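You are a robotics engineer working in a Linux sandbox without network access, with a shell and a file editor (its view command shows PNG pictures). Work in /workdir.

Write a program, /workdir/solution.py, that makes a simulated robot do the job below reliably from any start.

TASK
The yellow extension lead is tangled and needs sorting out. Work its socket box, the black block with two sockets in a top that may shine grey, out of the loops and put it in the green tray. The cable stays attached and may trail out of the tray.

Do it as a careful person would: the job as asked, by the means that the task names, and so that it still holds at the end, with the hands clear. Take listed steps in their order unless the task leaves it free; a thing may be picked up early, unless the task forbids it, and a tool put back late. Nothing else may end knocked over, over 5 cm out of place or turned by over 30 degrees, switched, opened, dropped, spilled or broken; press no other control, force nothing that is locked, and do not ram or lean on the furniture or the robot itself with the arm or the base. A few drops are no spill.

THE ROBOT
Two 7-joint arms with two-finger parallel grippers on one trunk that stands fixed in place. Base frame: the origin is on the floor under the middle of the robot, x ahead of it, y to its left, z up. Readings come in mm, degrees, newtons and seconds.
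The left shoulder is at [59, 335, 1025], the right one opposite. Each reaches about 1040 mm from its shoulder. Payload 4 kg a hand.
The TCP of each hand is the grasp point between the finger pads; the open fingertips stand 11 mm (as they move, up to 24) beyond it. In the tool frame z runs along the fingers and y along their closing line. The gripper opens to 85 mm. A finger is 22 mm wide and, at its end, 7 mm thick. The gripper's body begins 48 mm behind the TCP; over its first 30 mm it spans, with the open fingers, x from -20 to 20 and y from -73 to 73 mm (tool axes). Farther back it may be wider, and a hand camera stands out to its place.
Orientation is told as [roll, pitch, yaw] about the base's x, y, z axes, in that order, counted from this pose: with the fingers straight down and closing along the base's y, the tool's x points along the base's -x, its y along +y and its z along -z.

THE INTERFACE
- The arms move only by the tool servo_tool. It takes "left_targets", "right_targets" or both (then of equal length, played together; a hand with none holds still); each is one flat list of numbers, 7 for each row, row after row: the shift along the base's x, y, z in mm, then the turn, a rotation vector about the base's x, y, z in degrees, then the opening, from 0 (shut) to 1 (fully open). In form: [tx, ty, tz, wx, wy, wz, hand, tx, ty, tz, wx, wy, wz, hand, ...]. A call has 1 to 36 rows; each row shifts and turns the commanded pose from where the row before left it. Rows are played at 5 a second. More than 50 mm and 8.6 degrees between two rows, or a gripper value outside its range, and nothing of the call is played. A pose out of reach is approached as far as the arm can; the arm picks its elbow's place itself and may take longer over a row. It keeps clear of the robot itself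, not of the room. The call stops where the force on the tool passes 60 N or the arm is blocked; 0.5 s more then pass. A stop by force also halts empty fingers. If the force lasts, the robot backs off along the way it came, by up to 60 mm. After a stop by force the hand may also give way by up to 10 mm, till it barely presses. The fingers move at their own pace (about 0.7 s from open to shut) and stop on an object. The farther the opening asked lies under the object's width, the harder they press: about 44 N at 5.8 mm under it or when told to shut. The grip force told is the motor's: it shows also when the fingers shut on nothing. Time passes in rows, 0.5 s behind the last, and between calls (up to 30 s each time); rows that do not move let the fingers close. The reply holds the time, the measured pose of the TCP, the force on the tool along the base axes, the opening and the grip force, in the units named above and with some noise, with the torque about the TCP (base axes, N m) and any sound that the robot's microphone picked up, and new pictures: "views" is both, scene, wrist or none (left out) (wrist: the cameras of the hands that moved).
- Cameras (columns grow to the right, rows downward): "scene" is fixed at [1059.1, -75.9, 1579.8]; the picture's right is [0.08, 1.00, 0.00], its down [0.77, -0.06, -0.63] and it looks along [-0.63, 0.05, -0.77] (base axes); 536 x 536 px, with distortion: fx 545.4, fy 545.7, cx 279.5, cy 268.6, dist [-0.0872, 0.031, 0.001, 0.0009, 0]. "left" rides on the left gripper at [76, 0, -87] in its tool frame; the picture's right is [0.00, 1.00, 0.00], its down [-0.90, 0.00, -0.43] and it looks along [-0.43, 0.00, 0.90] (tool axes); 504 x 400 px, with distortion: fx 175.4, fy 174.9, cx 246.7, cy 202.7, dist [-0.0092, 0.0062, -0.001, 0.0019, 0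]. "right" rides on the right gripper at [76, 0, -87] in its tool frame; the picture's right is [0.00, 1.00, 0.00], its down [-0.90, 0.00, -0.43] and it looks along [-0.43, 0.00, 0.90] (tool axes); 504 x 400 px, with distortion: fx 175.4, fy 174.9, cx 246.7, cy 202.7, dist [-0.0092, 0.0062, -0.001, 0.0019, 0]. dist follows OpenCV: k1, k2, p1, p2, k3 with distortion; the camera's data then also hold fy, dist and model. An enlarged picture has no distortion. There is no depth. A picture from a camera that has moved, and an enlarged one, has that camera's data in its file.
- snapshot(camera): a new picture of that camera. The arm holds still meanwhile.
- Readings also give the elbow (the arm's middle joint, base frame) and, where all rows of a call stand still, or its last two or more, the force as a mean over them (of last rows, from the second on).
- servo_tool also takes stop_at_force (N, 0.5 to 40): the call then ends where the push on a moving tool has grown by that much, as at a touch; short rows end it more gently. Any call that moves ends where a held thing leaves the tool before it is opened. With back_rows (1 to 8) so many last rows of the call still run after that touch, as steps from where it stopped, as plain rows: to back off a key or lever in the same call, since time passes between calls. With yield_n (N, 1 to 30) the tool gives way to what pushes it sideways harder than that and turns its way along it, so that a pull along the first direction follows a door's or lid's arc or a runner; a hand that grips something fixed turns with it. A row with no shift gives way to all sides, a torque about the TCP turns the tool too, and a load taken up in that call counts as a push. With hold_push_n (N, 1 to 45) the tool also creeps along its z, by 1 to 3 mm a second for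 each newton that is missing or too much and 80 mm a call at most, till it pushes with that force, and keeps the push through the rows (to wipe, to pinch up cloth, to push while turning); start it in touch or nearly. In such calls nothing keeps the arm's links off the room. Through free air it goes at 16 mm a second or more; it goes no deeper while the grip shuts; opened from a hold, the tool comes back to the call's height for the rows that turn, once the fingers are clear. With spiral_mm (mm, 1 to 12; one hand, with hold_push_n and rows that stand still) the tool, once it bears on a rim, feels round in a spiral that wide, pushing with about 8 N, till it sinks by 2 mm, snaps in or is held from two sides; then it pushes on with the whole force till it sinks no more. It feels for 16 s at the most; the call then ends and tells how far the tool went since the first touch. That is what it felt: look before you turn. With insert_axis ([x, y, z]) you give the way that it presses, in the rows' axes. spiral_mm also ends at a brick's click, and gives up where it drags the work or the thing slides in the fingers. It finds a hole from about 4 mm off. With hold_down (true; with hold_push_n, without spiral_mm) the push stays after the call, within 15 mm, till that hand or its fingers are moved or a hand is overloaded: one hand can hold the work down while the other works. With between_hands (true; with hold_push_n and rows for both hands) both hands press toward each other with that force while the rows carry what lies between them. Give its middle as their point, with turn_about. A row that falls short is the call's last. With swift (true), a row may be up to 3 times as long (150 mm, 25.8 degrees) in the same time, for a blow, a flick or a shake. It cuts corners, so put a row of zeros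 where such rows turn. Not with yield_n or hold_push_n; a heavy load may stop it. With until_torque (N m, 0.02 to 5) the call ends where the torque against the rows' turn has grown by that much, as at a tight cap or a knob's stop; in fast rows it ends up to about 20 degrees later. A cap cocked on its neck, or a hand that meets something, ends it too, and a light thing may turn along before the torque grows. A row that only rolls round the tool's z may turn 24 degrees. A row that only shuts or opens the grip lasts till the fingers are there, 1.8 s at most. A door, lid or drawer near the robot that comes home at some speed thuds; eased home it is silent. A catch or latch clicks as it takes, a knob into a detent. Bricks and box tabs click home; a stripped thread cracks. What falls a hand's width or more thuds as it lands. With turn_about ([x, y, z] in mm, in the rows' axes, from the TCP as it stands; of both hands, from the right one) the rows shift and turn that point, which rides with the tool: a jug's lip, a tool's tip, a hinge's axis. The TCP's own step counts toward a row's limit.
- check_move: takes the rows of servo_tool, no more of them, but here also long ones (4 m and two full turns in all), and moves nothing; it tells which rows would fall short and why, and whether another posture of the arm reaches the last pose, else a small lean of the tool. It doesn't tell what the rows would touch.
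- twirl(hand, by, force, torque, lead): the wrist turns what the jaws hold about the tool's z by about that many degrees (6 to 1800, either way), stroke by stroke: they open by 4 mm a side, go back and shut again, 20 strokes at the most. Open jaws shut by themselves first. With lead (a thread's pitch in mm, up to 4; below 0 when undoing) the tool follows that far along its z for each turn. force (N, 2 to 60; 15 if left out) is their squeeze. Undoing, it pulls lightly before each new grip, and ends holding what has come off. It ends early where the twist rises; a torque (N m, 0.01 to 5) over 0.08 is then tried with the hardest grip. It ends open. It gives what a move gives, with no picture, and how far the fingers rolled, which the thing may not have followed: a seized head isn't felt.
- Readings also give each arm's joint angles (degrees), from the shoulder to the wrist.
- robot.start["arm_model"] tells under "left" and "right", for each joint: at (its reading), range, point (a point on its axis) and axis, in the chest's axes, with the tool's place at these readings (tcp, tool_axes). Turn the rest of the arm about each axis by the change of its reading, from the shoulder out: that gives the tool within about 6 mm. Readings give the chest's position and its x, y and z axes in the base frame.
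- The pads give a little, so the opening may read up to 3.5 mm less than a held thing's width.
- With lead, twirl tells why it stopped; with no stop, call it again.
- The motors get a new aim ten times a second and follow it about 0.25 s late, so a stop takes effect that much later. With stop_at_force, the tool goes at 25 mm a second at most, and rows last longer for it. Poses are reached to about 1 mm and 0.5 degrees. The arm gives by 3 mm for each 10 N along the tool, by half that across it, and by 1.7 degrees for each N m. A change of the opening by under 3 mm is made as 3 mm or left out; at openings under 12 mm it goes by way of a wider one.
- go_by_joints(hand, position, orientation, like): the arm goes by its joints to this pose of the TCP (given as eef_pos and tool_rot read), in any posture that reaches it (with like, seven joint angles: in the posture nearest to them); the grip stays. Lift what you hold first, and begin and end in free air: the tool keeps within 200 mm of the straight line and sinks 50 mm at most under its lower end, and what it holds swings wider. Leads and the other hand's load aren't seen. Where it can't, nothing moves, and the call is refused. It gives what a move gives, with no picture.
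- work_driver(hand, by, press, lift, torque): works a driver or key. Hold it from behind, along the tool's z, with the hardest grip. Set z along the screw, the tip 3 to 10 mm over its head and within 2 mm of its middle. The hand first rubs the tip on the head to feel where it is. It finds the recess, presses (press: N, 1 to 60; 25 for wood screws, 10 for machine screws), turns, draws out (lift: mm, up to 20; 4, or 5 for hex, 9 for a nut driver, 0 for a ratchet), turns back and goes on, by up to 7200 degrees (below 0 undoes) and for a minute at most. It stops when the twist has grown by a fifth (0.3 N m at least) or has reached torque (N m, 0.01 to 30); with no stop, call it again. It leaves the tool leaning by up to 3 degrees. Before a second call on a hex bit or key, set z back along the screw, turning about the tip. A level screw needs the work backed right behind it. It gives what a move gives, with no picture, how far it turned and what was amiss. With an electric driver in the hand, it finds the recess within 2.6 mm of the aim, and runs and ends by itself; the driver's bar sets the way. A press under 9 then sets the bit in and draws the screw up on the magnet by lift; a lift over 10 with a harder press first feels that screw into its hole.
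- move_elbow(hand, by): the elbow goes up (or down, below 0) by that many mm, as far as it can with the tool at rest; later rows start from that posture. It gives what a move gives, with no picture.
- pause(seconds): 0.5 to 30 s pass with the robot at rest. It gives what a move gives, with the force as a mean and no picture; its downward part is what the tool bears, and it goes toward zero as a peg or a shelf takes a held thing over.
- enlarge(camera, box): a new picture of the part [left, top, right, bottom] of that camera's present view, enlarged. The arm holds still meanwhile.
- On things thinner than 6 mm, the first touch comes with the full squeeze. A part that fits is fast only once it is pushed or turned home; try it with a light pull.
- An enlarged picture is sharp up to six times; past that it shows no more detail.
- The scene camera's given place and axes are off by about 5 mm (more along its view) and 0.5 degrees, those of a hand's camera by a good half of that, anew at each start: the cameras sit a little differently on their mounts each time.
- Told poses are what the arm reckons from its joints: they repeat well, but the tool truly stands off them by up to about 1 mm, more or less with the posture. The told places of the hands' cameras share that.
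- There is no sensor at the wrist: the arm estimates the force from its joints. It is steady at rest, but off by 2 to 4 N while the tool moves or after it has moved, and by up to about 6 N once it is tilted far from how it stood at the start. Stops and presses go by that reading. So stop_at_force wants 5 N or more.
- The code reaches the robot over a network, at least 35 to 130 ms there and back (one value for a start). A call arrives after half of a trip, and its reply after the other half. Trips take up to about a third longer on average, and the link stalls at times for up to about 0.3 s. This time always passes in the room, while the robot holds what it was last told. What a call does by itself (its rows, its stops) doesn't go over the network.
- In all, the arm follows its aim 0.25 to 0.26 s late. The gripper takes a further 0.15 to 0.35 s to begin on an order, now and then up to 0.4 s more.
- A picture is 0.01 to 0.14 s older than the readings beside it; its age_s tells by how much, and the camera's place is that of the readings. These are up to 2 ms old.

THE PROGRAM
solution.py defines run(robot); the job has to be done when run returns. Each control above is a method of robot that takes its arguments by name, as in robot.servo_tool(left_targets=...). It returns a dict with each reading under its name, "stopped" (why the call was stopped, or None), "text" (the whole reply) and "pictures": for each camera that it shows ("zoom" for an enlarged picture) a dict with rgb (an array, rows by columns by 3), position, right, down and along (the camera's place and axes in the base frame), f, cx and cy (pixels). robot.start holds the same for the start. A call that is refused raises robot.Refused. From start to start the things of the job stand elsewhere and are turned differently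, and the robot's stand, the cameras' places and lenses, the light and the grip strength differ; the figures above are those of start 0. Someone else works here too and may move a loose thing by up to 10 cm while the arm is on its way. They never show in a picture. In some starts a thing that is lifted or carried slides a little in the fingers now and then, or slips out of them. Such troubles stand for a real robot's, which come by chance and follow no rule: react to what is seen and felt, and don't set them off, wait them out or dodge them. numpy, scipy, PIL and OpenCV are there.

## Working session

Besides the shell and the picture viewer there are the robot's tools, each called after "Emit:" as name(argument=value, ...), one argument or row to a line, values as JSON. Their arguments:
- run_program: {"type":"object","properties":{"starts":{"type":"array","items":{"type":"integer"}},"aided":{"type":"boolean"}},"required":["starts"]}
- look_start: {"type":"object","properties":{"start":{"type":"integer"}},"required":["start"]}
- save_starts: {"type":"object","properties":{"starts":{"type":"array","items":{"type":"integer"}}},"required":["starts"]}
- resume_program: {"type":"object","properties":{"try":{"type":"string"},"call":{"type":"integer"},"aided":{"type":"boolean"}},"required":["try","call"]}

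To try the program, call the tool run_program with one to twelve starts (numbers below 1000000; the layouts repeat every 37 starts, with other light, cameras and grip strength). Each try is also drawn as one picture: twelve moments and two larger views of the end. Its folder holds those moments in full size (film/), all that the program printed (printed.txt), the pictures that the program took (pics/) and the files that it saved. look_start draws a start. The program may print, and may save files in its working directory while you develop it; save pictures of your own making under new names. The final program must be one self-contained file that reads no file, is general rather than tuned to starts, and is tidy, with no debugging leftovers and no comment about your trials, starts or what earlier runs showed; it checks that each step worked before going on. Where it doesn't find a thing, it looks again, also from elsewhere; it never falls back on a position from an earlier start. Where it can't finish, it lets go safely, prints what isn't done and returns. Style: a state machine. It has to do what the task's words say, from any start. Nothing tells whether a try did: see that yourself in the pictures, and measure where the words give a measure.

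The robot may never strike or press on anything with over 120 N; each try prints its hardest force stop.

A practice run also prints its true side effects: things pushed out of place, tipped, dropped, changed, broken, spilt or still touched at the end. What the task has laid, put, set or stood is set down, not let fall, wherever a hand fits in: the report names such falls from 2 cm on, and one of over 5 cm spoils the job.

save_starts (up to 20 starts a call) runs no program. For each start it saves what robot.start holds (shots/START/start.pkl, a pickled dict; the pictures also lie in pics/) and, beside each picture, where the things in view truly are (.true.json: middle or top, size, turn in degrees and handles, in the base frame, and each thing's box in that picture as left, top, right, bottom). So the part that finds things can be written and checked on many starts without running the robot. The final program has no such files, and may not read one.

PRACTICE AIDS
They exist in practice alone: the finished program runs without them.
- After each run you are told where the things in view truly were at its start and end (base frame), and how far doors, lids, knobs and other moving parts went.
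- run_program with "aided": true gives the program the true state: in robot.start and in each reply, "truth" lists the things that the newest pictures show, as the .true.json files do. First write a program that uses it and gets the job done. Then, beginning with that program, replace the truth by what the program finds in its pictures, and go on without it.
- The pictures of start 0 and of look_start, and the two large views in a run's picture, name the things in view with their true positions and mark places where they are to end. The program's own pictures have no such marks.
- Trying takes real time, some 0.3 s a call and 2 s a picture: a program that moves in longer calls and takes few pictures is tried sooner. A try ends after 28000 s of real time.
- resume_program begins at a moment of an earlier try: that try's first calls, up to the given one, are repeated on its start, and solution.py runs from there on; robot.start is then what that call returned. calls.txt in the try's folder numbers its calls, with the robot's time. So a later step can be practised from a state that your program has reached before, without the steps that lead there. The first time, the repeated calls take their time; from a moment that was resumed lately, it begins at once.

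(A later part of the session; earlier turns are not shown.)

```bash
cd /workdir; ls; ls runs | tail -20; wc -l src/*; cat mk.sh
```

```text
exp_head.py
lay.py
lm.py
mk.sh
mont.py
off.py
pics
runs
shots
show.py
solution.py
src
start0
t1.py
t10.py
t2.py
t3.py
t4.py
t5.py
t6.py
t7.py
t8.py
t9.py
util.py
011_start12
011_start16
011_start17
011_start19
011_start2
011_start5
011_start7
011_start8
012_start0
012_start11
012_start19
012_start2
013_start1
013_start12
013_start14
013_start19
013_start2
013_start3
013_start7
013_start8
  270 src/a_vision.py
   79 src/b_find.py
  151 src/c_arms.py
  340 src/d_job.py
   12 src/x_collect.py
   48 src/z_harness.py
  900 total
#!/bin/bash
# mk.sh dev | final
cd /workdir
if [ "$1" = final ]; then cat src/[a-d]_*.py | grep -v '#DEV' > solution.py; else cat src/[a-d]_*.py $2 src/z_harness.py > solution.py; fi
python -c "import ast;ast.parse(open('solution.py').read())"; wc -l solution.py
```

```bash
cd /workdir; cat src/d_job.py
```

```text
# ---------------------------------------------------------------- the job

class State(Enum):
    SURVEY = auto()
    MEASURE_TRAY = auto()
    INSPECT = auto()
    UNLOOP = auto()
    GRASP = auto()
    CARRY = auto()
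    AIM = auto()
    SET_DOWN = auto()
    DONE = auto()
    GIVE_UP = auto()


MOST_VISITS = {State.SURVEY: 6, State.MEASURE_TRAY: 6, State.INSPECT: 25, State.UNLOOP: 6,
               State.GRASP: 9, State.CARRY: 12, State.AIM: 12, State.SET_DOWN: 8}
VANTAGES = ((-10, 480), (25, 420), (-25, 400))      # outward bearing and distance from a shoulder
BOX_LOOKS = ((-150, 40, 120), (-70, -60, 110), (-10, 45, 110))      # the TCP, from the thing
TRAY_LOOKS = ((-110, -50, 190), (-70, 50, 190))
CARRY_HEIGHT = TRAY[2] + BOX[2] / 2 + 35            # of the box's middle over the table


class Job:
    def __init__(self, robot):
        self.robot = robot
        self.hands = [Hand(robot, "right"), Hand(robot, "left")]
        self.hand = self.hands[0]
        self.visits = Counter()
        self.tray = self.box = None
        self.sightings = []     # places where the box may be, still to be inspected
        self.strands = None     # what lies on the box
        self.tangle = None      # where the cable leads
        self.held = None        # the box's pose in the frame of the hand that holds it
        self.spot = None        # where the box is to be set down

    def run(self):
        state = State.SURVEY
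        while state not in (State.DONE, State.GIVE_UP):
            self.visits[state] += 1
            print(state.name)
            if self.visits[state] > MOST_VISITS[state]:
                print("This step has been tried too often.")
                state = State.GIVE_UP
                continue
            try:
                state = getattr(self, state.name.lower())()
            except self.robot.Refused as refusal:
                print("The robot refused a move:", refusal)
                state = State.GIVE_UP
        getattr(self, state.name.lower())()

    # -------- states

    def survey(self):
        """Sight the tray and the box from afar, from new places each time."""
        if self.visits[State.SURVEY] == 1:
            scene = self.robot.start["pictures"]["scene"]
        else:
            angle, distance = VANTAGES[(self.visits[State.SURVEY] - 2) % len(VANTAGES)]
            for hand in (self.hand, self.other_hand):
                facing = angle * hand.side
                hand.move(hand_pose(hand.shoulder + towards(facing) * distance, facing, 35),
                          opening=FULL_GAP, views="wrist")
            scene = self.robot.snapshot(camera="scene")["pictures"]["scene"]
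        views = [View(scene)] + [hand.view() for hand in self.hands]
        ahead, span = (550, 0), 650
        guesses = search(views, "green patch", TRAY, np.arange(640, 900, 25), ahead, span)
        tray = find_tray(views, guesses[:4], height_doubt=15, least_score=0.2)
        if tray is None:
            return State.SURVEY
        self.tray, self.sightings = tray, []
        for guess in search(views, "grey", BOX, self.table + np.array([40, 60]), ahead, span):
            new = all(np.linalg.norm(guess.pos - place) > 120 for place in self.sightings)
            if new and self.plan_looks(guess.pos, BOX_LOOKS):
                self.sightings.append(guess.pos)
        return State.MEASURE_TRAY if self.sightings else State.SURVEY

    def measure_tray(self):
        """Look at the tray from close by, which also tells the table's height."""
        self.hand = min(self.hands, key=lambda hand: hand.distance(self.tray.pos))
        views = self.look_closely(self.tray.pos, TRAY_LOOKS)
        if not (views and self.update_tray(views, height_doubt=12)):
            return State.SURVEY
        self.hand = min(self.hands, key=lambda hand: hand.distance(self.sightings[0]))
        self.other_hand.park()
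        return State.INSPECT

    def inspect(self):
        """Look at the box from close by and decide what it needs."""
        place = self.sightings.pop(0)
        views = self.look_closely(place, BOX_LOOKS)
        self.box = find_box(views, place, self.table + np.arange(30, 81, 10)) if views else None
        if self.box is None:
            return State.INSPECT if self.sightings else State.SURVEY
        self.sightings = [self.box.pos]
        if np.linalg.norm((self.box.pos - place)[:2]) > 60:
            return State.INSPECT
        if self.tangle is None:
            self.tangle = self.box.pos
        self.strands = strands_on(views, self.box)
        print("strands", len(self.strands), len(self.strands) and (self.strands.min(0), self.strands.max(0)))  #DEV
        if (self.strands[:, 0] < 30).sum() > 40:
            return State.UNLOOP
        if np.linalg.norm(self.box.pos - self.tray.pos) < 150:
            for view in views:
                view.hide(self.box.at(corners(BOX + 4)))
            if not self.update_tray(views):
                return State.SURVEY
            if lies_in(self.box, self.tray):
                return State.DONE
        return State.GRASP

    def unloop(self):
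        """Pinch the strands that lie on the box, lift them over its nose and lay them down there."""
        hand, box = self.hand, Pose.level(self.box.pos, self.box.heading)
        (u, v, z), facing = pinch_place(self.strands)
        print("pinch", round(u), v, z, round(facing))  #DEV
        square, nose = np.sign(facing) * 90, BOX[0] / 2

        def beside(along, height, facing):
            return hand.eased(box @ hand_pose([along, v, z + height], facing, 0))

        if (hand.move(beside(u, 75, facing), beside(u, 40, facing), opening=51)
                and hand.move(beside(u, 0, facing), step=10, stop_at_force=10)):
            hand.jaws(0)
        if hand.opening == 0 and 1.5 < hand.gap < 4 * CABLE:
            hand.move(beside(u + 3, 50, facing), beside((u + nose + 60) / 2, 60, facing),
                      beside(nose + 60, 50, square), beside(nose + 40, -8, square), step=12)
            hand.jaws(34)
            hand.move(beside(nose + 14, -14, square), opening=FULL_GAP, step=10)
            hand.move(beside(nose - 10, 80, square), step=12)
        else:
            hand.jaws(51)
            hand.move(beside(u, 80, facing), step=12)
        return State.INSPECT

    def grasp(self):
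        """Take the box by its long sides, in a way that also reaches the tray, and lift it."""
        choice = self.choose_grip()
        if choice is None:
            print("The socket box is out of reach.")
            return State.GIVE_UP
        hand, grip = choice
        if hand is not self.hand:
            self.hand.park()
            self.hand = hand
        pose = self.box @ grip
        hand.move(hand.eased(pose.shifted(UP * 110)), pose.shifted(UP * 60), opening=FULL_GAP, views="wrist")
        box, score = fit([hand.view()], box_edges, self.box, [3, 3, 1.5, 1, 1, 2])
        print("recheck", (box.pos - self.box.pos).round(1), round(score, 2))  #DEV
        if score < 0.45 or np.linalg.norm(box.pos - self.box.pos) > 10:
            return State.INSPECT
        if hand.move(box @ grip, step=10, stop_at_force=10):
            hand.jaws(0)
        if not self.holding:
            self.let_go()
            return State.INSPECT
        self.held = grip.inverse()
        level = Pose.level(box.pos, box.heading)
        lifted = (level @ Pose.level([30, 0, 0], 0)).at_height(self.table + CARRY_HEIGHT + 15)
        self.move_box(level.shifted(UP * 35), lifted, step=10)
        return State.CARRY if self.holding else self.lost()

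    def carry(self):
        """Bring the box, nose first, to just short of its place."""
        self.spot = self.tray_spot() or self.handover_spot()
        if self.spot is None:
            print("There is no place within reach to set the socket box down.")
            return State.GIVE_UP
        height, box = self.table + CARRY_HEIGHT, self.hand.pose @ self.held
        short = towards(self.spot.heading) * 70 + towards(bearing(self.spot.pos - self.tangle)) * 60
        path = [self.spot.shifted(-short).at_height(height)]
        corner = self.bench_corner()
        if corner.local(box.pos)[0] < -150:
            halfway = Pose.level((box.pos + corner.pos) / 2, corner.heading)
            path[:0] = [halfway.at_height(box.pos[2]), corner.at_height(height)]
        self.move_box(*path, step=18, views="wrist")
        return State.AIM if self.holding else self.lost()

    def aim(self):
        """See how the box sits in the fingers and where the tray stands now."""
        view, before = self.held_view(), self.tray
        if not self.update_tray([view]) and lies_in(self.spot, before):
            scene = View(self.robot.snapshot(camera="scene")["pictures"]["scene"])
            self.update_tray([view, scene, self.other_hand.look()], least_score=0.2)
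            return State.CARRY
        if np.linalg.norm(self.tray.pos - before.pos) > 35:
            print("The tray has moved.")
            return State.CARRY
        self.spot = self.tray_spot() or self.handover_spot()
        return State.SET_DOWN if self.spot else State.CARRY

    def set_down(self):
        """Lower the box until it is borne, and let go only if it has come all the way down."""
        spot, into_tray = self.spot, lies_in(self.spot, self.tray)
        touched = False
        if self.move_box(spot.shifted(UP * (TRAY[2] + 15)), step=15):
            self.move_box(spot.shifted(-UP * 15), step=5, stop_at_force=8, views="wrist")
            touched = bool(self.hand.stopped)
        if not self.holding:
            return self.lost()
        if touched:
            self.update_tray([self.held_view()])
        box = self.hand.pose @ self.held
        if touched and box.pos[2] < spot.pos[2] + 15 and lies_in(box, self.tray) == into_tray:
            self.let_go()
            self.sightings = [box.pos]
            return State.INSPECT
        self.move_box(Pose.level(box.pos, box.heading).at_height(self.table + CARRY_HEIGHT), step=15)
        return State.CARRY

    def done(self):
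        self.hand.park()
        print("The socket box is out of the loops and lies in the tray.")

    def give_up(self):
        if self.holding:
            self.hand.move(self.hand.pose.at_height(self.table + 10), step=5, stop_at_force=8)
        self.let_go()
        print("Not done: the socket box has not been seen to lie in the green tray.")

    # -------- helpers

    @property
    def other_hand(self):
        return self.hands[self.hand is self.hands[0]]

    @property
    def table(self):
        return self.tray.pos[2] - TRAY[2] / 2

    @property
    def holding(self):
        return self.hand.opening == 0 and abs(self.hand.gap - BOX[1]) < 3.6

    def plan_looks(self, place, offsets):
        """A hand, if possible the one at work, and poses from which it sees the place."""
        plans = []
        for hand, twist in itertools.product(self.hands, (0, -45, 45, -85, 85)):
            frame = Pose.level(place, bearing(place - hand.shoulder) + twist * hand.side)
            looks = [hand.eased(frame @ hand_pose(offset, 0, LOOK_LEAN)) for offset in offsets]
            if all(map(hand.reaches, looks)):
                slant = max(abs(look.tilt - LOOK_LEAN) for look in looks)
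                plans.append((slant + abs(twist) / 8 + 25 * (hand is not self.hand), hand, looks))
        return cheapest(plans)

    def look_closely(self, place, offsets):
        self.hand, looks = self.plan_looks(place, offsets) or (self.hand, [])
        if np.linalg.norm((self.other_hand.pose.pos - place)[:2]) < 350:
            self.other_hand.park()
        views = []
        for pose in looks:
            self.hand.move(pose, opening=FULL_GAP, views="wrist")
            views.append(self.hand.view())
        return views

    def update_tray(self, views, height_doubt=0, least_score=0.45):
        guesses = search(views, "green patch", TRAY, [self.table + TRAY[2]], self.tray.pos, 300)
        tray = find_tray(views, [self.tray] + guesses[:4], height_doubt, least_score)
        self.tray = tray or self.tray
        return tray is not None

    def tray_spots(self):
        """Poses of the box in the tray, those with the cable end toward the tangle first.

        The nose goes near a wall, which leaves the cable most room to rise over the rim.
        """
        spots = []
        for end, skew in itertools.product((0, 180), range(-18, 19, 6)):
            length = np.ptp(Pose.level([0, 0, 0], skew).at(corners(BOX))[:, 0])
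            place = [(TRAY[0] - length) / 2 - TRAY_WALL - 10, 0, (BOX[2] - TRAY[2]) / 2 + TRAY_WALL]
            spots.append(self.tray @ Pose.level([0, 0, 0], end) @ Pose.level(place, skew))
        away = bearing(self.tray.pos - self.tangle)
        return sorted(spots, key=lambda spot: abs(wrap(spot.heading - away)))

    def tray_spot(self):
        return next(filter(self.can_put, self.tray_spots()), None)

    def handover_spot(self):
        """A place on the table, short of the tray, from which the other hand can take over."""
        heading = bearing(self.tray.pos - self.bench_corner().pos)
        spots = [Pose.level(self.tray.pos - towards(heading) * short, heading + skew)
                 .at_height(self.table + BOX[2] / 2)
                 for short in (240, 290, 340) for skew in (0, -25, 25, -50, 50)]
        return next(filter(self.can_put, spots), None)

    def bench_corner(self):
        """The box follows the bench sideways up to here, so that it is not carried over the floor."""
        sideways = np.clip(self.tray.pos[1] - self.tangle[1], -290, 290)
        return Pose.level(self.tangle + [0, sideways, 0], np.sign(sideways) * 75)

    def can_put(self, spot):
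        return self.hand.reaches(spot @ self.held.inverse())

    def choose_grip(self):
        """A hand and its pose on the box; if possible one that can also put the box in the tray."""
        spots, choices = self.tray_spots(), []
        for hand, facing, lean in itertools.product(self.hands, (0, 180), (35, 45, 20, 5)):
            grip = hand_pose(towards(facing) * -8 + UP * 4, facing, lean)
            if hand.reaches(self.box @ grip):
                sagged = hand_pose(grip.pos, facing, lean - 5)
                rank = next((i for i, spot in enumerate(spots) if hand.reaches(spot @ sagged)), 100)
                cost = rank + 20 * (hand is not self.hand) + abs(lean - 35) / 4 + facing / 20
                choices.append((cost, hand, grip))
        return cheapest(choices)

    def move_box(self, *poses, **options):
        return self.hand.move(*[self.hand.eased(pose @ self.held.inverse()) for pose in poses], **options)

    def held_view(self):
        """Measure the box's seat in the fingers; give the hand's view with the box left out."""
        view, expected = self.hand.view(), self.hand.pose @ self.held
        box = find_held_box(view, expected) or expected
        self.held = self.hand.pose.inverse() @ box
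        view.hide(box.at(corners(BOX + 4)))
        return view

    def let_go(self):
        self.hand.jaws(FULL_GAP)
        pose = self.hand.pose
        self.hand.move(pose.shifted(UP * 70 - pose.rot[:, 2] * 40), step=15)

    def lost(self):
        print("The socket box slipped out of the fingers.")
        box = self.hand.pose @ self.held
        self.sightings = [box.at_height(self.table + BOX[2]).pos]
        self.let_go()
        return State.INSPECT


def cheapest(options):
    """Of tuples that begin with a cost, the rest of the cheapest one, or None."""
    return min(options, key=lambda option: option[0])[1:] if options else None


def run(robot):
    Job(robot).run()
```

```bash
cd /workdir; cat src/c_arms.py src/z_harness.py
```

```text
# ---------------------------------------------------------------- arms

FULL_GAP = 85.0
WRIST_TO_TCP = 310.0
STRETCH = (300.0, 712.0)    # distances from shoulder to wrist at which an arm works well
LOOK_LEAN = 25.0            # at this lean a hand's camera looks straight down


def hand_pose(pos, facing, lean):
    """A hand with its camera toward `facing`, its fingers swung that way from straight down."""
    return Pose(np.array(pos, float), turn(UP * facing) @ turn([0, -lean, 0]) @ np.diag([1, -1, -1]))


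def hand_shapes(gap):
    """Convex bodies, in the tool frame, that cover what a hand's camera sees of its gripper."""
    half, tip = gap / 2, 26 - gap * 0.14
    shapes = [[(x, y, z) for x, z in ((20, -48), (-20, -48), (38, -85)) for y in (-40, 40)]]
    for side in (-1, 1):
        shapes.append([(x, side * y, z) for x in (-12, 12) for y in (half - 1, half + 9)
                       for z in (-25, tip)])
        shapes.append([(x, side * y, z) for x in (-16, 20) for y, z in (
            (half, tip - 44), (half + 24, tip - 44), (55 + half / 2, -70), (70, -85), (15, -85))])
    return shapes


def camera_error(picture, tool):
    """How far, in the tool frame, a hand's camera sits from its told place, and how sure that is.

    Found from where it sees the open gripper's light pad edges and dark link holes.
    """
    points, darkward = [], []
    for side in (-1, 1):
        for z in np.linspace(-24, 2, 4):
            points += [(11, side * 43.0, z), (11, side * 49.3, z)]
            darkward += [(0, -side * 2, 0), (0, side * 2, 0)]
        for hole in ((19.5, side * 29.3, -58.0), (19.5, side * 23.8, -64.5)):
            for way in np.array([(0, 1, 0), (0, -1, 0), (0, 0, 1), (0, 0, -1)]):
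                points.append(hole + way * 1.6)
                darkward.append(-way)
    shifts = np.array(list(itertools.product(np.linspace(-10.5, 10.5, 29), repeat=3)))
    step, _ = edge_step(View(picture), "light", 0.4, tool.at(-shifts), tool.rot[None],
                        np.array(points), np.array(darkward))
    return shifts[step.argmax()], step.max() / len(points)


class Hand:
    """An arm with its gripper and camera."""

    def __init__(self, robot, name):
        self.robot, self.name = robot, name
        self.side = 1 if name == "left" else -1
        start = robot.start
        chest = Pose(np.array(start["chest position"]), np.array(start["chest axes"]).T)
        self.shoulder = chest.at(start["arm_model"][name]["point"][1])
        self.opening = FULL_GAP
        self.camera_error, self.camera_score = np.zeros(3), 0.48
        self.read(start)

    def read(self, reply):
        angles = Rotation.from_euler("xyz", reply[self.name + "_tool_rot"], degrees=True)
        self.pose = Pose(np.array(reply[self.name + "_eef_pos"], float),
                         angles.as_matrix() @ np.diag([-1, 1, -1]))
        self.gap = reply[self.name + "_finger_gap"]
        self.force = np.array(reply[self.name + "_ft_force"])
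        self.roll = -self.side * reply[self.name + "_joint angles"][6]
        self.stopped = reply["stopped"]
        self.pictures = reply.get("pictures", {})

    def view(self):
        """The hand's newest picture, with the camera's place put right and the gripper left out."""
        picture = self.pictures[self.name]
        if self.gap > FULL_GAP - 1 and self.camera_score < 0.7:
            error, score = camera_error(picture, self.pose)
            if score > self.camera_score:
                self.camera_error, self.camera_score = error, score
        view = View(picture)
        view.eye += self.pose.rot @ self.camera_error
        for shape in hand_shapes(self.gap):
            view.hide(self.pose.at(shape))
        return view

    def has_room(self, pose):
        """Whether the wrist is then at a good distance from its shoulder and clear of the other."""
        wrist = pose.at([0, 0, -WRIST_TO_TCP])
        return (STRETCH[0] < np.linalg.norm(wrist - self.shoulder) < STRETCH[1]
                and np.linalg.norm(wrist[:2] - self.shoulder[:2] * [1, -1]) > 170)

    def twist(self, pose):
        """How far the camera is turned from facing outward; the last joint turns about as far."""
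        return wrap(pose.heading - bearing(pose.pos - self.shoulder))

    def reaches(self, pose):
        return self.has_room(pose) and abs(self.twist(pose)) < 120

    def eased(self, pose):
        """The pose, leaned toward or away from the shoulder as far as the arm's reach demands."""
        axis = towards(bearing(pose.pos - self.shoulder) - 90)
        leaned = (Pose(pose.pos, turn(axis * lean) @ pose.rot)
                  for lean in sorted(range(-24, 37, 2), key=abs))
        return next(filter(self.has_room, leaned), pose)

    def distance(self, place):
        return np.linalg.norm(place - self.shoulder)

    def rows(self, goals, step):
        """Servo rows through the poses, turning the way round that the last joint allows."""
        rows, start, roll = [], self.pose, self.roll
        for goal in goals:
            swing = wrap(bearing(goal.pos - self.shoulder) - bearing(start.pos - self.shoulder))
            rough = self.twist(goal) - roll + swing
            spin = rough + wrap(goal.heading - start.heading - rough)
            tip = turn_between(start.rot, turn(-UP * spin) @ goal.rot)
            shift = goal.pos - start.pos
            count = int(max(np.linalg.norm(shift) / step, (abs(spin) + np.linalg.norm(tip)) / 8.4)) + 1
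            rots = [turn(UP * spin * share) @ turn(tip * share) for share in np.linspace(0, 1, count + 1)]
            rows += [[*shift / count, *turn_between(before, after), self.opening / FULL_GAP]
                     for before, after in zip(rots, rots[1:])]
            start, roll = goal, self.twist(goal)
        return rows

    def play(self, rows, **options):
        options[self.name + "_targets"] = np.ravel(rows).tolist()
        self.read(self.robot.servo_tool(**options))

    def move(self, *goals, opening=None, step=45.0, **options):
        """Go through the poses with at most `step` mm to a row; tell whether the last was reached."""
        if opening is not None:
            self.opening = opening
        rows = self.rows(goals, step)
        for first in range(0, len(rows), 36):
            self.play(rows[first:first + 36], **options)
            if self.stopped:
                return False
        return (np.linalg.norm(goals[-1].pos - self.pose.pos) < 6
                and np.linalg.norm(turn_between(self.pose.rot, goals[-1].rot)) < 4)

    def jaws(self, opening):
        self.opening = opening
        self.play([[0, 0, 0, 0, 0, 0, opening / FULL_GAP]] * 2)

    def look(self):
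        self.pictures = self.robot.snapshot(camera=self.name)["pictures"]
        return self.view()

    def park(self):
        """Open the hand and swing it out to the side, at the height of its shoulder."""
        rest = hand_pose(self.shoulder + towards(50 * self.side) * 400, 50 * self.side, 0)
        if np.linalg.norm(rest.pos - self.pose.pos) > 20:
            self.move(rest, opening=FULL_GAP)


# ================= practice harness (never part of the final file)
import pickle as _pickle, time as _time


class _Spy:
    def __init__(self, robot):
        self._r, self.start, self.Refused = robot, robot.start, robot.Refused
        self.log, self.T = [("start", {}, robot.start)], {}
        self._note("start", {}, robot.start)

    def _note(self, name, kw, r):
        hands = [h for h in ("left", "right") if h + "_targets" in kw]
        for h in hands:
            print("   #%d t=%s" % (len(self.log) - 1, r["clock"]), h[0], *[np.round(r[h + k]).astype(int).tolist() for k in ("_eef_pos", "_tool_rot", "_ft_force")],
                  r[h + "_finger_gap"], np.round(r[h + "_joint angles"]).astype(int).tolist(), (r["stopped"] or "")[:110])
        for l in r["text"].split("\n"):
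            if "out of reach" in l or "sound" in l.lower() or "heard" in l: print("   !!", l[:200])
        for t in r.get("truth", []):
            o = self.T.get(t["name"])
            if ("box" in t["name"] or "tray" in t["name"]) and (o is None or any(o.get(k) != t.get(k) for k in ("centre", "yaw", "tilt"))):
                print("        T", t["name"][-4:], t["centre"], round(wrap(t.get("yaw") + 180)), t.get("tilt"))
            self.T[t["name"]] = t

    def __getattr__(self, name):
        def call(**kw):
            r = getattr(self._r, name)(**kw)
            self.log.append((name, kw, r))
            self._note(name, kw, r)
            return r
        return call


_run = run


def run(robot):
    import io, contextlib
    out = io.StringIO()
    try:
        with contextlib.redirect_stdout(out):
            spy = _Spy(robot)
            _run(spy)
    finally:
        open("full.txt", "w").write(out.getvalue())
        print(" ".join(l for l in out.getvalue().split("\n") if l[:1].isupper()), "| tilt", spy.T.get("black socket box", {}).get("tilt"), "| short:", out.getvalue().count("out of reach,"))
        _pickle.dump(spy.log, open("log.pkl", "wb"))
```

```bash
cd /workdir; cat src/a_vision.py src/b_find.py
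```

```text
"""Free the socket box of a tangled extension lead and set it down in the green tray.

The strands that lie across the box are pinched and lifted over its nose (the end
without the cable), so that only its own cable follows when it is carried away.
All lengths are in mm, all angles in degrees, all poses in the base frame.
"""
import itertools
from collections import Counter
from dataclasses import dataclass
from enum import Enum, auto

import cv2
import numpy as np
from scipy.spatial.transform import Rotation

BOX = np.array([142.0, 66.0, 40.0])     # its x runs from the cable end to the nose
BOX_BEVEL = 4.3                         # dark edge round the box's shining top
BOX_MARKS = np.array(                   # dark slots and holes in the top: x, y, length, width
    [(x, y, 9.0, 3.2) for x in (-22, 34) for y in (-15, 15)]
    + [(-22, 0, 4.4, 4.4), (34, 0, 4.4, 4.4), (53.5, 0, 4.4, 14.0)]
    + [(x, y, 4.4, 4.4) for x in (-60, 54.5) for y in (-21, 21)])
TRAY = np.array([240.0, 150.0, 45.0])
TRAY_WALL = 5.0
CABLE = 7.0
UP = np.array([0.0, 0.0, 1.0])


# ---------------------------------------------------------------- geometry

def wrap(angle, period=360.0):
    return (angle + period / 2) % period - period / 2


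def bearing(vector):
    return float(np.degrees(np.arctan2(vector[1], vector[0])))


def towards(angle):
    return np.array([np.cos(np.radians(angle)), np.sin(np.radians(angle)), 0.0])


def turn(rotvec):
    return Rotation.from_rotvec(rotvec, degrees=True).as_matrix()


def turn_between(start, end):
    return Rotation.from_matrix(end @ start.T).as_rotvec(degrees=True)


def corners(size):
    return np.array(list(itertools.product((-0.5, 0.5), repeat=3))) * size


@dataclass
class Pose:
    pos: np.ndarray
    rot: np.ndarray

    @staticmethod
    def level(pos, heading):
        return Pose(np.array(pos, float), turn(UP * heading))

    @property
    def heading(self):
        return bearing(self.rot[:, 0])

    @property
    def tilt(self):
        return float(np.degrees(np.arccos(min(1.0, abs(self.rot[2, 2])))))

    def at(self, local):
        return np.asarray(local, float) @ self.rot.T + self.pos

    def local(self, points):
        return (points - self.pos) @ self.rot

    def shifted(self, shift):
        return Pose(self.pos + shift, self.rot)

    def at_height(self, z):
        return self.shifted(UP * (z - self.pos[2]))

    def inverse(self):
        return Pose(-self.pos @ self.rot, self.rot.T)

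    def __matmul__(self, other):
        return Pose(self.at(other.pos), self.rot @ other.rot)


# ---------------------------------------------------------------- pictures

def ramp(values, low, high):
    return np.clip((values - low) / (high - low), 0.0, 1.0).astype(np.float32)


def filled(mask):
    """The convex hulls of a mask's larger patches."""
    mask = cv2.morphologyEx(mask.astype(np.uint8), cv2.MORPH_OPEN, np.ones((3, 3)))
    mask = cv2.morphologyEx(mask, cv2.MORPH_CLOSE, np.ones((7, 7)))
    hulls = np.zeros(mask.shape, np.float32)
    for patch in cv2.findContours(mask, cv2.RETR_EXTERNAL, cv2.CHAIN_APPROX_SIMPLE)[0]:
        if cv2.contourArea(patch) > 150:
            cv2.fillConvexPoly(hulls, cv2.convexHull(patch), 1.0)
    return hulls


class View:
    """A picture with its camera, split into layers that do not depend on the colour cast."""

    def __init__(self, picture):
        self.eye = np.array(picture["position"], float)
        self.axes = np.array([picture[k] for k in ("right", "down", "along")], float)
        self.focal = np.array([picture["f"], picture.get("fy", picture["f"])])
        self.middle = np.array([picture["cx"], picture["cy"]])
        self.dist = picture.get("dist", np.zeros(5))
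        rgb = np.asarray(picture["rgb"], np.float32)
        self.clear = np.ones(rgb.shape[:2], np.float32)
        logs = np.log(cv2.GaussianBlur(rgb, (0, 0), 1.0) + 12.0)
        bright = logs.mean(axis=2)
        lit = bright > np.percentile(bright, 40)
        red, green, blue = np.moveaxis(logs - self.wood_colour(logs[lit]), 2, 0)
        cool = blue - (red + green) / 2
        greenness = np.minimum(green - red, green - blue)
        self.layers = {
            "light": np.log(cv2.GaussianBlur(rgb.min(axis=2), (0, 0), 0.6) + 20.0),
            "green": ramp(greenness, 0.02, 0.14),
            "green patch": filled(greenness > 0.06),
            "grey": (ramp(cool, 0.02, 0.13) * ramp(cool, 0.32, 0.22)
                     * ramp(abs(green - red - 0.07), 0.13, 0.07) * ramp(blue, -0.8, -0.2)),
            "warm": red - blue,
        }

    @staticmethod
    def wood_colour(logs):
        """The commonest colour among the lit pixels, which serves as white."""
        tint = logs - logs.mean(axis=1, keepdims=True)
        usual = np.ones(len(logs), bool)
        for share in (60, 40, 25):
            off = np.linalg.norm(tint - np.median(tint[usual], axis=0), axis=1)
            usual = off <= np.percentile(off, share)
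        return logs[usual].mean(axis=0)

    def project(self, points):
        seen = (points - self.eye) @ self.axes.T
        depth = np.maximum(seen[..., 2], 5.0)
        x, y = np.clip(seen[..., 0] / depth, -3, 3), np.clip(seen[..., 1] / depth, -3, 3)
        k1, k2, p1, p2, k3 = self.dist
        r2 = np.minimum(x * x + y * y, np.sum((self.middle / self.focal) ** 2) * 1.3)
        gain = 1 + r2 * (k1 + r2 * (k2 + r2 * k3))
        bent = np.stack([x * gain + 2 * p1 * x * y + p2 * (r2 + 2 * x * x),
                         y * gain + p1 * (r2 + 2 * y * y) + 2 * p2 * x * y], axis=-1)
        return (bent * self.focal + self.middle).astype(np.float32)

    def hide(self, points):
        """Leave out what lies behind the convex body with these corners."""
        hull = cv2.convexHull(self.project(points).astype(np.int32))
        cv2.fillConvexPoly(self.clear, hull, 0.0)

    def sample(self, layer, points):
        """A layer's values at a two-dimensional array of points, and which of them are in sight."""
        pixels = self.project(points)
        return (cv2.remap(self.layers[layer], pixels, None, cv2.INTER_LINEAR),
                cv2.remap(self.clear, pixels, None, cv2.INTER_NEAREST))


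def grid(xs, ys, z):
    x, y = np.meshgrid(xs, ys, indexing="ij")
    return np.stack([x, y, np.full(x.shape, float(z))], axis=-1)


def blend(views, layer, points, doubt=0.01):
    """A layer's mean over the views that have each point in sight."""
    values, clear = np.moveaxis([view.sample(layer, points) for view in views], 1, 0)
    return (values * clear).sum(axis=0) / (clear.sum(axis=0) + doubt)


def search(views, layer, size, heights, around, span):
    """Level poses, the likeliest first, at which a top of this size and colour stands out."""
    cell, border = 5.0, 18.0
    steps = np.arange(-span, span + 1, cell)
    half = np.ceil((np.hypot(*size[:2]) / 2 + border) / cell)
    patch = grid(*[np.arange(-half, half + 1) * cell] * 2, 0)
    kernels = {}
    for heading in range(0, 180, 10):
        outside = (abs(patch @ turn(UP * heading)) - size / 2).max(axis=2)
        top, ring = outside < -2, (outside > 2) & (outside < border)
        kernels[heading] = (top / top.sum() - ring / ring.sum()).astype(np.float32)
    found = []
    for z in heights:
        plane = grid(around[0] + steps, around[1] + steps, z)
        plan = blend(views, layer, plane, doubt=0.5)
        for heading, kernel in kernels.items():
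            match = cv2.filter2D(plan, -1, kernel, borderType=cv2.BORDER_REPLICATE)
            peaks = (match > 0.12) & (match == cv2.dilate(match, np.ones((21, 21))))
            found += [(score, point, heading) for score, point in zip(match[peaks], plane[peaks])]
    poses = []
    for _, point, heading in sorted(found, key=lambda item: -item[0]):
        if all(np.linalg.norm((point - pose.pos)[:2]) > 60 or abs(wrap(heading - pose.heading, 180)) > 45
               for pose in poses):
            poses.append(Pose.level(point - UP * size[2] / 2, heading))
        if len(poses) == 6:
            break
    return poses


def outline(size, inset):
    """Points round the top of a block, and the outward direction at each."""
    points, outward = [], []
    for axis, sign in itertools.product((0, 1), (-1, 1)):
        normal, along = np.eye(3)[axis] * sign, np.eye(3)[1 - axis]
        for share in np.linspace(-0.42, 0.42, 14 + 8 * axis):
            points.append(normal * (size[axis] / 2 - inset) + UP * size[2] / 2
                          + along * share * (size[1 - axis] - 2 * inset))
            outward.append(normal)
    return np.array(points), np.array(outward)


def edge_step(view, layer, contrast, pos, rot, points, across):
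    """For many poses: the summed fall of a layer across an outline, and the points in sight."""
    inner, clear_in = view.sample(layer, (points - across) @ rot.transpose(0, 2, 1) + pos[:, None])
    outer, clear_out = view.sample(layer, (points + across) @ rot.transpose(0, 2, 1) + pos[:, None])
    clear = clear_in * clear_out
    return np.array([(np.tanh((inner - outer) / contrast) * clear).sum(axis=1), clear.sum(axis=1)])


def box_edges(view, pos, rot, blur):
    points, outward = outline(BOX, BOX_BEVEL)
    shine = edge_step(view, "light", 0.25, pos, rot, points, outward * min(blur, 3.0))
    if blur < 3.0:
        return shine
    colour = edge_step(view, "grey", 0.8, pos, rot, points, outward * blur)
    return (shine + colour) / 2


def mark_edges(view, pos, rot, blur):
    ways = np.array([(1, 0, 0), (-1, 0, 0), (0, 1, 0), (0, -1, 0)])
    points = np.concatenate([(x, y, BOX[2] / 2) + ways * (length, width, 0) / 2
                             for x, y, length, width in BOX_MARKS])
    return edge_step(view, "light", 0.3, pos, rot, points, np.tile(ways, (len(BOX_MARKS), 1)) * -1.5)


def tray_edges(view, pos, rot, blur):
    points, outward = outline(TRAY, 0.0)
    eye = Pose(pos[0], rot[0]).local(view.eye)
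    points[((eye - points) * outward).sum(axis=1) > 0, 2] *= -1  # a near wall ends at its foot
    return edge_step(view, "green", 0.6, pos, rot, points, outward * blur * 1.5)


def fit(views, edges, guess, spread):
    """Refine a pose until its outline lies on the edges in the pictures.

    spread is the doubt in the guess: shifts along and turns about its own axes.
    Gives the pose and how well the outline in sight is borne out, from 0 to 1.
    """
    random = np.random.default_rng(0)
    spread = np.array(spread, float)
    mean, cover = np.zeros(6), np.eye(6)
    for blur in np.geomspace(9.0, 1.6, 18):
        trials = random.multivariate_normal(mean, cover, 300)
        trials[0] = mean
        pos, rot = guess.at(trials[:, :3] * spread[:3]), guess.rot @ turn(trials[:, 3:] * spread[3:])
        step, count = sum(edges(view, pos, rot, blur) for view in views)
        scores = step / (np.median(count) + 5) - 0.003 * (trials ** 2).sum(axis=1)
        best = trials[np.argsort(-scores)[:30]]
        moved = best - mean
        mean, cover = best.mean(axis=0), 0.75 * moved.T @ moved / len(best) + 0.25 * cover
    mean = mean * spread
    pose = guess @ Pose(mean[:3], turn(mean[3:]))
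    step, count = sum(edges(view, pose.pos[None], pose.rot[None], 2.2) for view in views)
    return pose, float(step[0] / (count[0] + 5))


# ---------------------------------------------------------------- finding the things

def green_overlap(views, tray):
    """How well the green in sight at and round the tray fills just its opening, from 0 to 1."""
    plane = grid(np.arange(-200, 201, 8), np.arange(-160, 161, 8), TRAY[2] / 2)
    inside = (abs(plane) <= TRAY / 2).all(axis=2)
    green, clear = np.moveaxis([view.sample("green patch", tray.at(plane)) for view in views], 1, 0)
    return (green * inside * clear).sum() / ((np.maximum(green, inside) * clear).sum() + 20)


def find_tray(views, guesses, height_doubt, least_score):
    fits = [fit(views, tray_edges, guess, [12, 12, height_doubt, 0, 0, 6]) for guess in guesses]
    scores = [score * green_overlap(views, tray) for tray, score in fits]
    print("tray", fits and (fits[np.argmax(scores)][0].pos.round(), round(fits[np.argmax(scores)][0].heading)), np.round(scores, 2))  #DEV
    return fits[np.argmax(scores)][0] if max(scores, default=0) > least_score else None


def slot_darkness(views, box):
    """How much darker the top is at its slots than where they would be with the ends swapped."""
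    marks = np.c_[BOX_MARKS[:7, :2], np.full(7, BOX[2] / 2)][None]
    total = count = 0.0
    for view in views:
        slots, clear = view.sample("light", box.at(marks))
        swapped, also_clear = view.sample("light", box.at(marks * [-1, -1, 1]))
        total += ((swapped - slots) * clear * also_clear).sum()
        count += (clear * also_clear).sum()
    return total / (count + 1)


def find_box(views, around, top_heights):
    for guess in search(views, "grey", BOX, top_heights, around, 220):
        box, score = fit(views, box_edges, guess, [6, 6, 8, 5, 5, 5])
        darkness = slot_darkness(views, box)
        print("box", box.pos.round(), round(box.heading), round(box.tilt), round(score, 2), round(darkness, 2))  #DEV
        if score > 0.5 and abs(darkness) > 0.15:
            return box if darkness > 0 else box @ Pose.level([0, 0, 0], 180)
    return None


def find_held_box(view, guess):
    """The pose of a box that may have slid or swung between the pads, from the marks in its top."""
    along, up, pitch = np.reshape(np.meshgrid(np.arange(-30, 31, 1.5), np.arange(-32, 7, 1.5),
                                              np.arange(-24, 25, 2.0)), (3, -1))
    pos = guess.at(np.c_[along, 0 * along, up])
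    rot = guess.rot @ turn(np.outer(pitch, [0, 1, 0]))
    best = mark_edges(view, pos, rot, 0)[0].argmax()
    box, score = fit([view], mark_edges, Pose(pos[best], rot[best]), [0.7, 1, 1.5, 0, 1.5, 0.7])
    print("held", box.pos.round(), round(box.heading), round(box.tilt), round(score, 2))  #DEV
    return box if score > 0.4 else None


def strands_on(views, box):
    """Points (along, across) of the box's top that have cable lying on them."""
    top = grid(np.arange(-64, 65), np.arange(-26, 27), (BOX[2] + CABLE) / 2)
    warm = blend(views, "warm", box.at(top))
    cable = ((warm > np.percentile(warm, 30) + 0.22) & (warm != 0)).astype(np.uint8)
    return top[cv2.morphologyEx(cable, cv2.MORPH_OPEN, np.ones((3, 5)), borderValue=0) > 0][:, :2]


def pinch_place(strands):
    """Where beside the box, in its frame, the strands can be pinched, and which way they run there."""
    across = np.unique(strands[:, 1])
    front = np.array([strands[strands[:, 1] == v, 0].max() for v in across]) - CABLE / 2
    side = -1.0 if np.polyfit(across, front, 1)[0] > 0 else 1.0  # where they lie farthest back
    near = side * across >= np.median(side * across)
    slope = np.clip(np.polyfit(across[near], front[near], 1)[0], -0.7, 0.7)
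    v = side * (BOX[1] / 2 + 20)
    u = front[near].mean() + slope * (v - across[near].mean()) - CABLE
    return np.array([u, v, BOX[2] / 2 + 1]), bearing(-side * np.array([slope, 1.0]))


def lies_in(box, tray):
    """Whether the box is within the tray's walls, down on its floor, its middle under the rim."""
    points = tray.local(box.at(corners(BOX)))
    over_floor = points[:, 2].min() + TRAY[2] / 2 - TRAY_WALL
    return ((abs(points[:, :2]) < TRAY[:2] / 2 + 2).all() and over_floor < 10
            and points[:, 2].mean() < TRAY[2] / 2)
```

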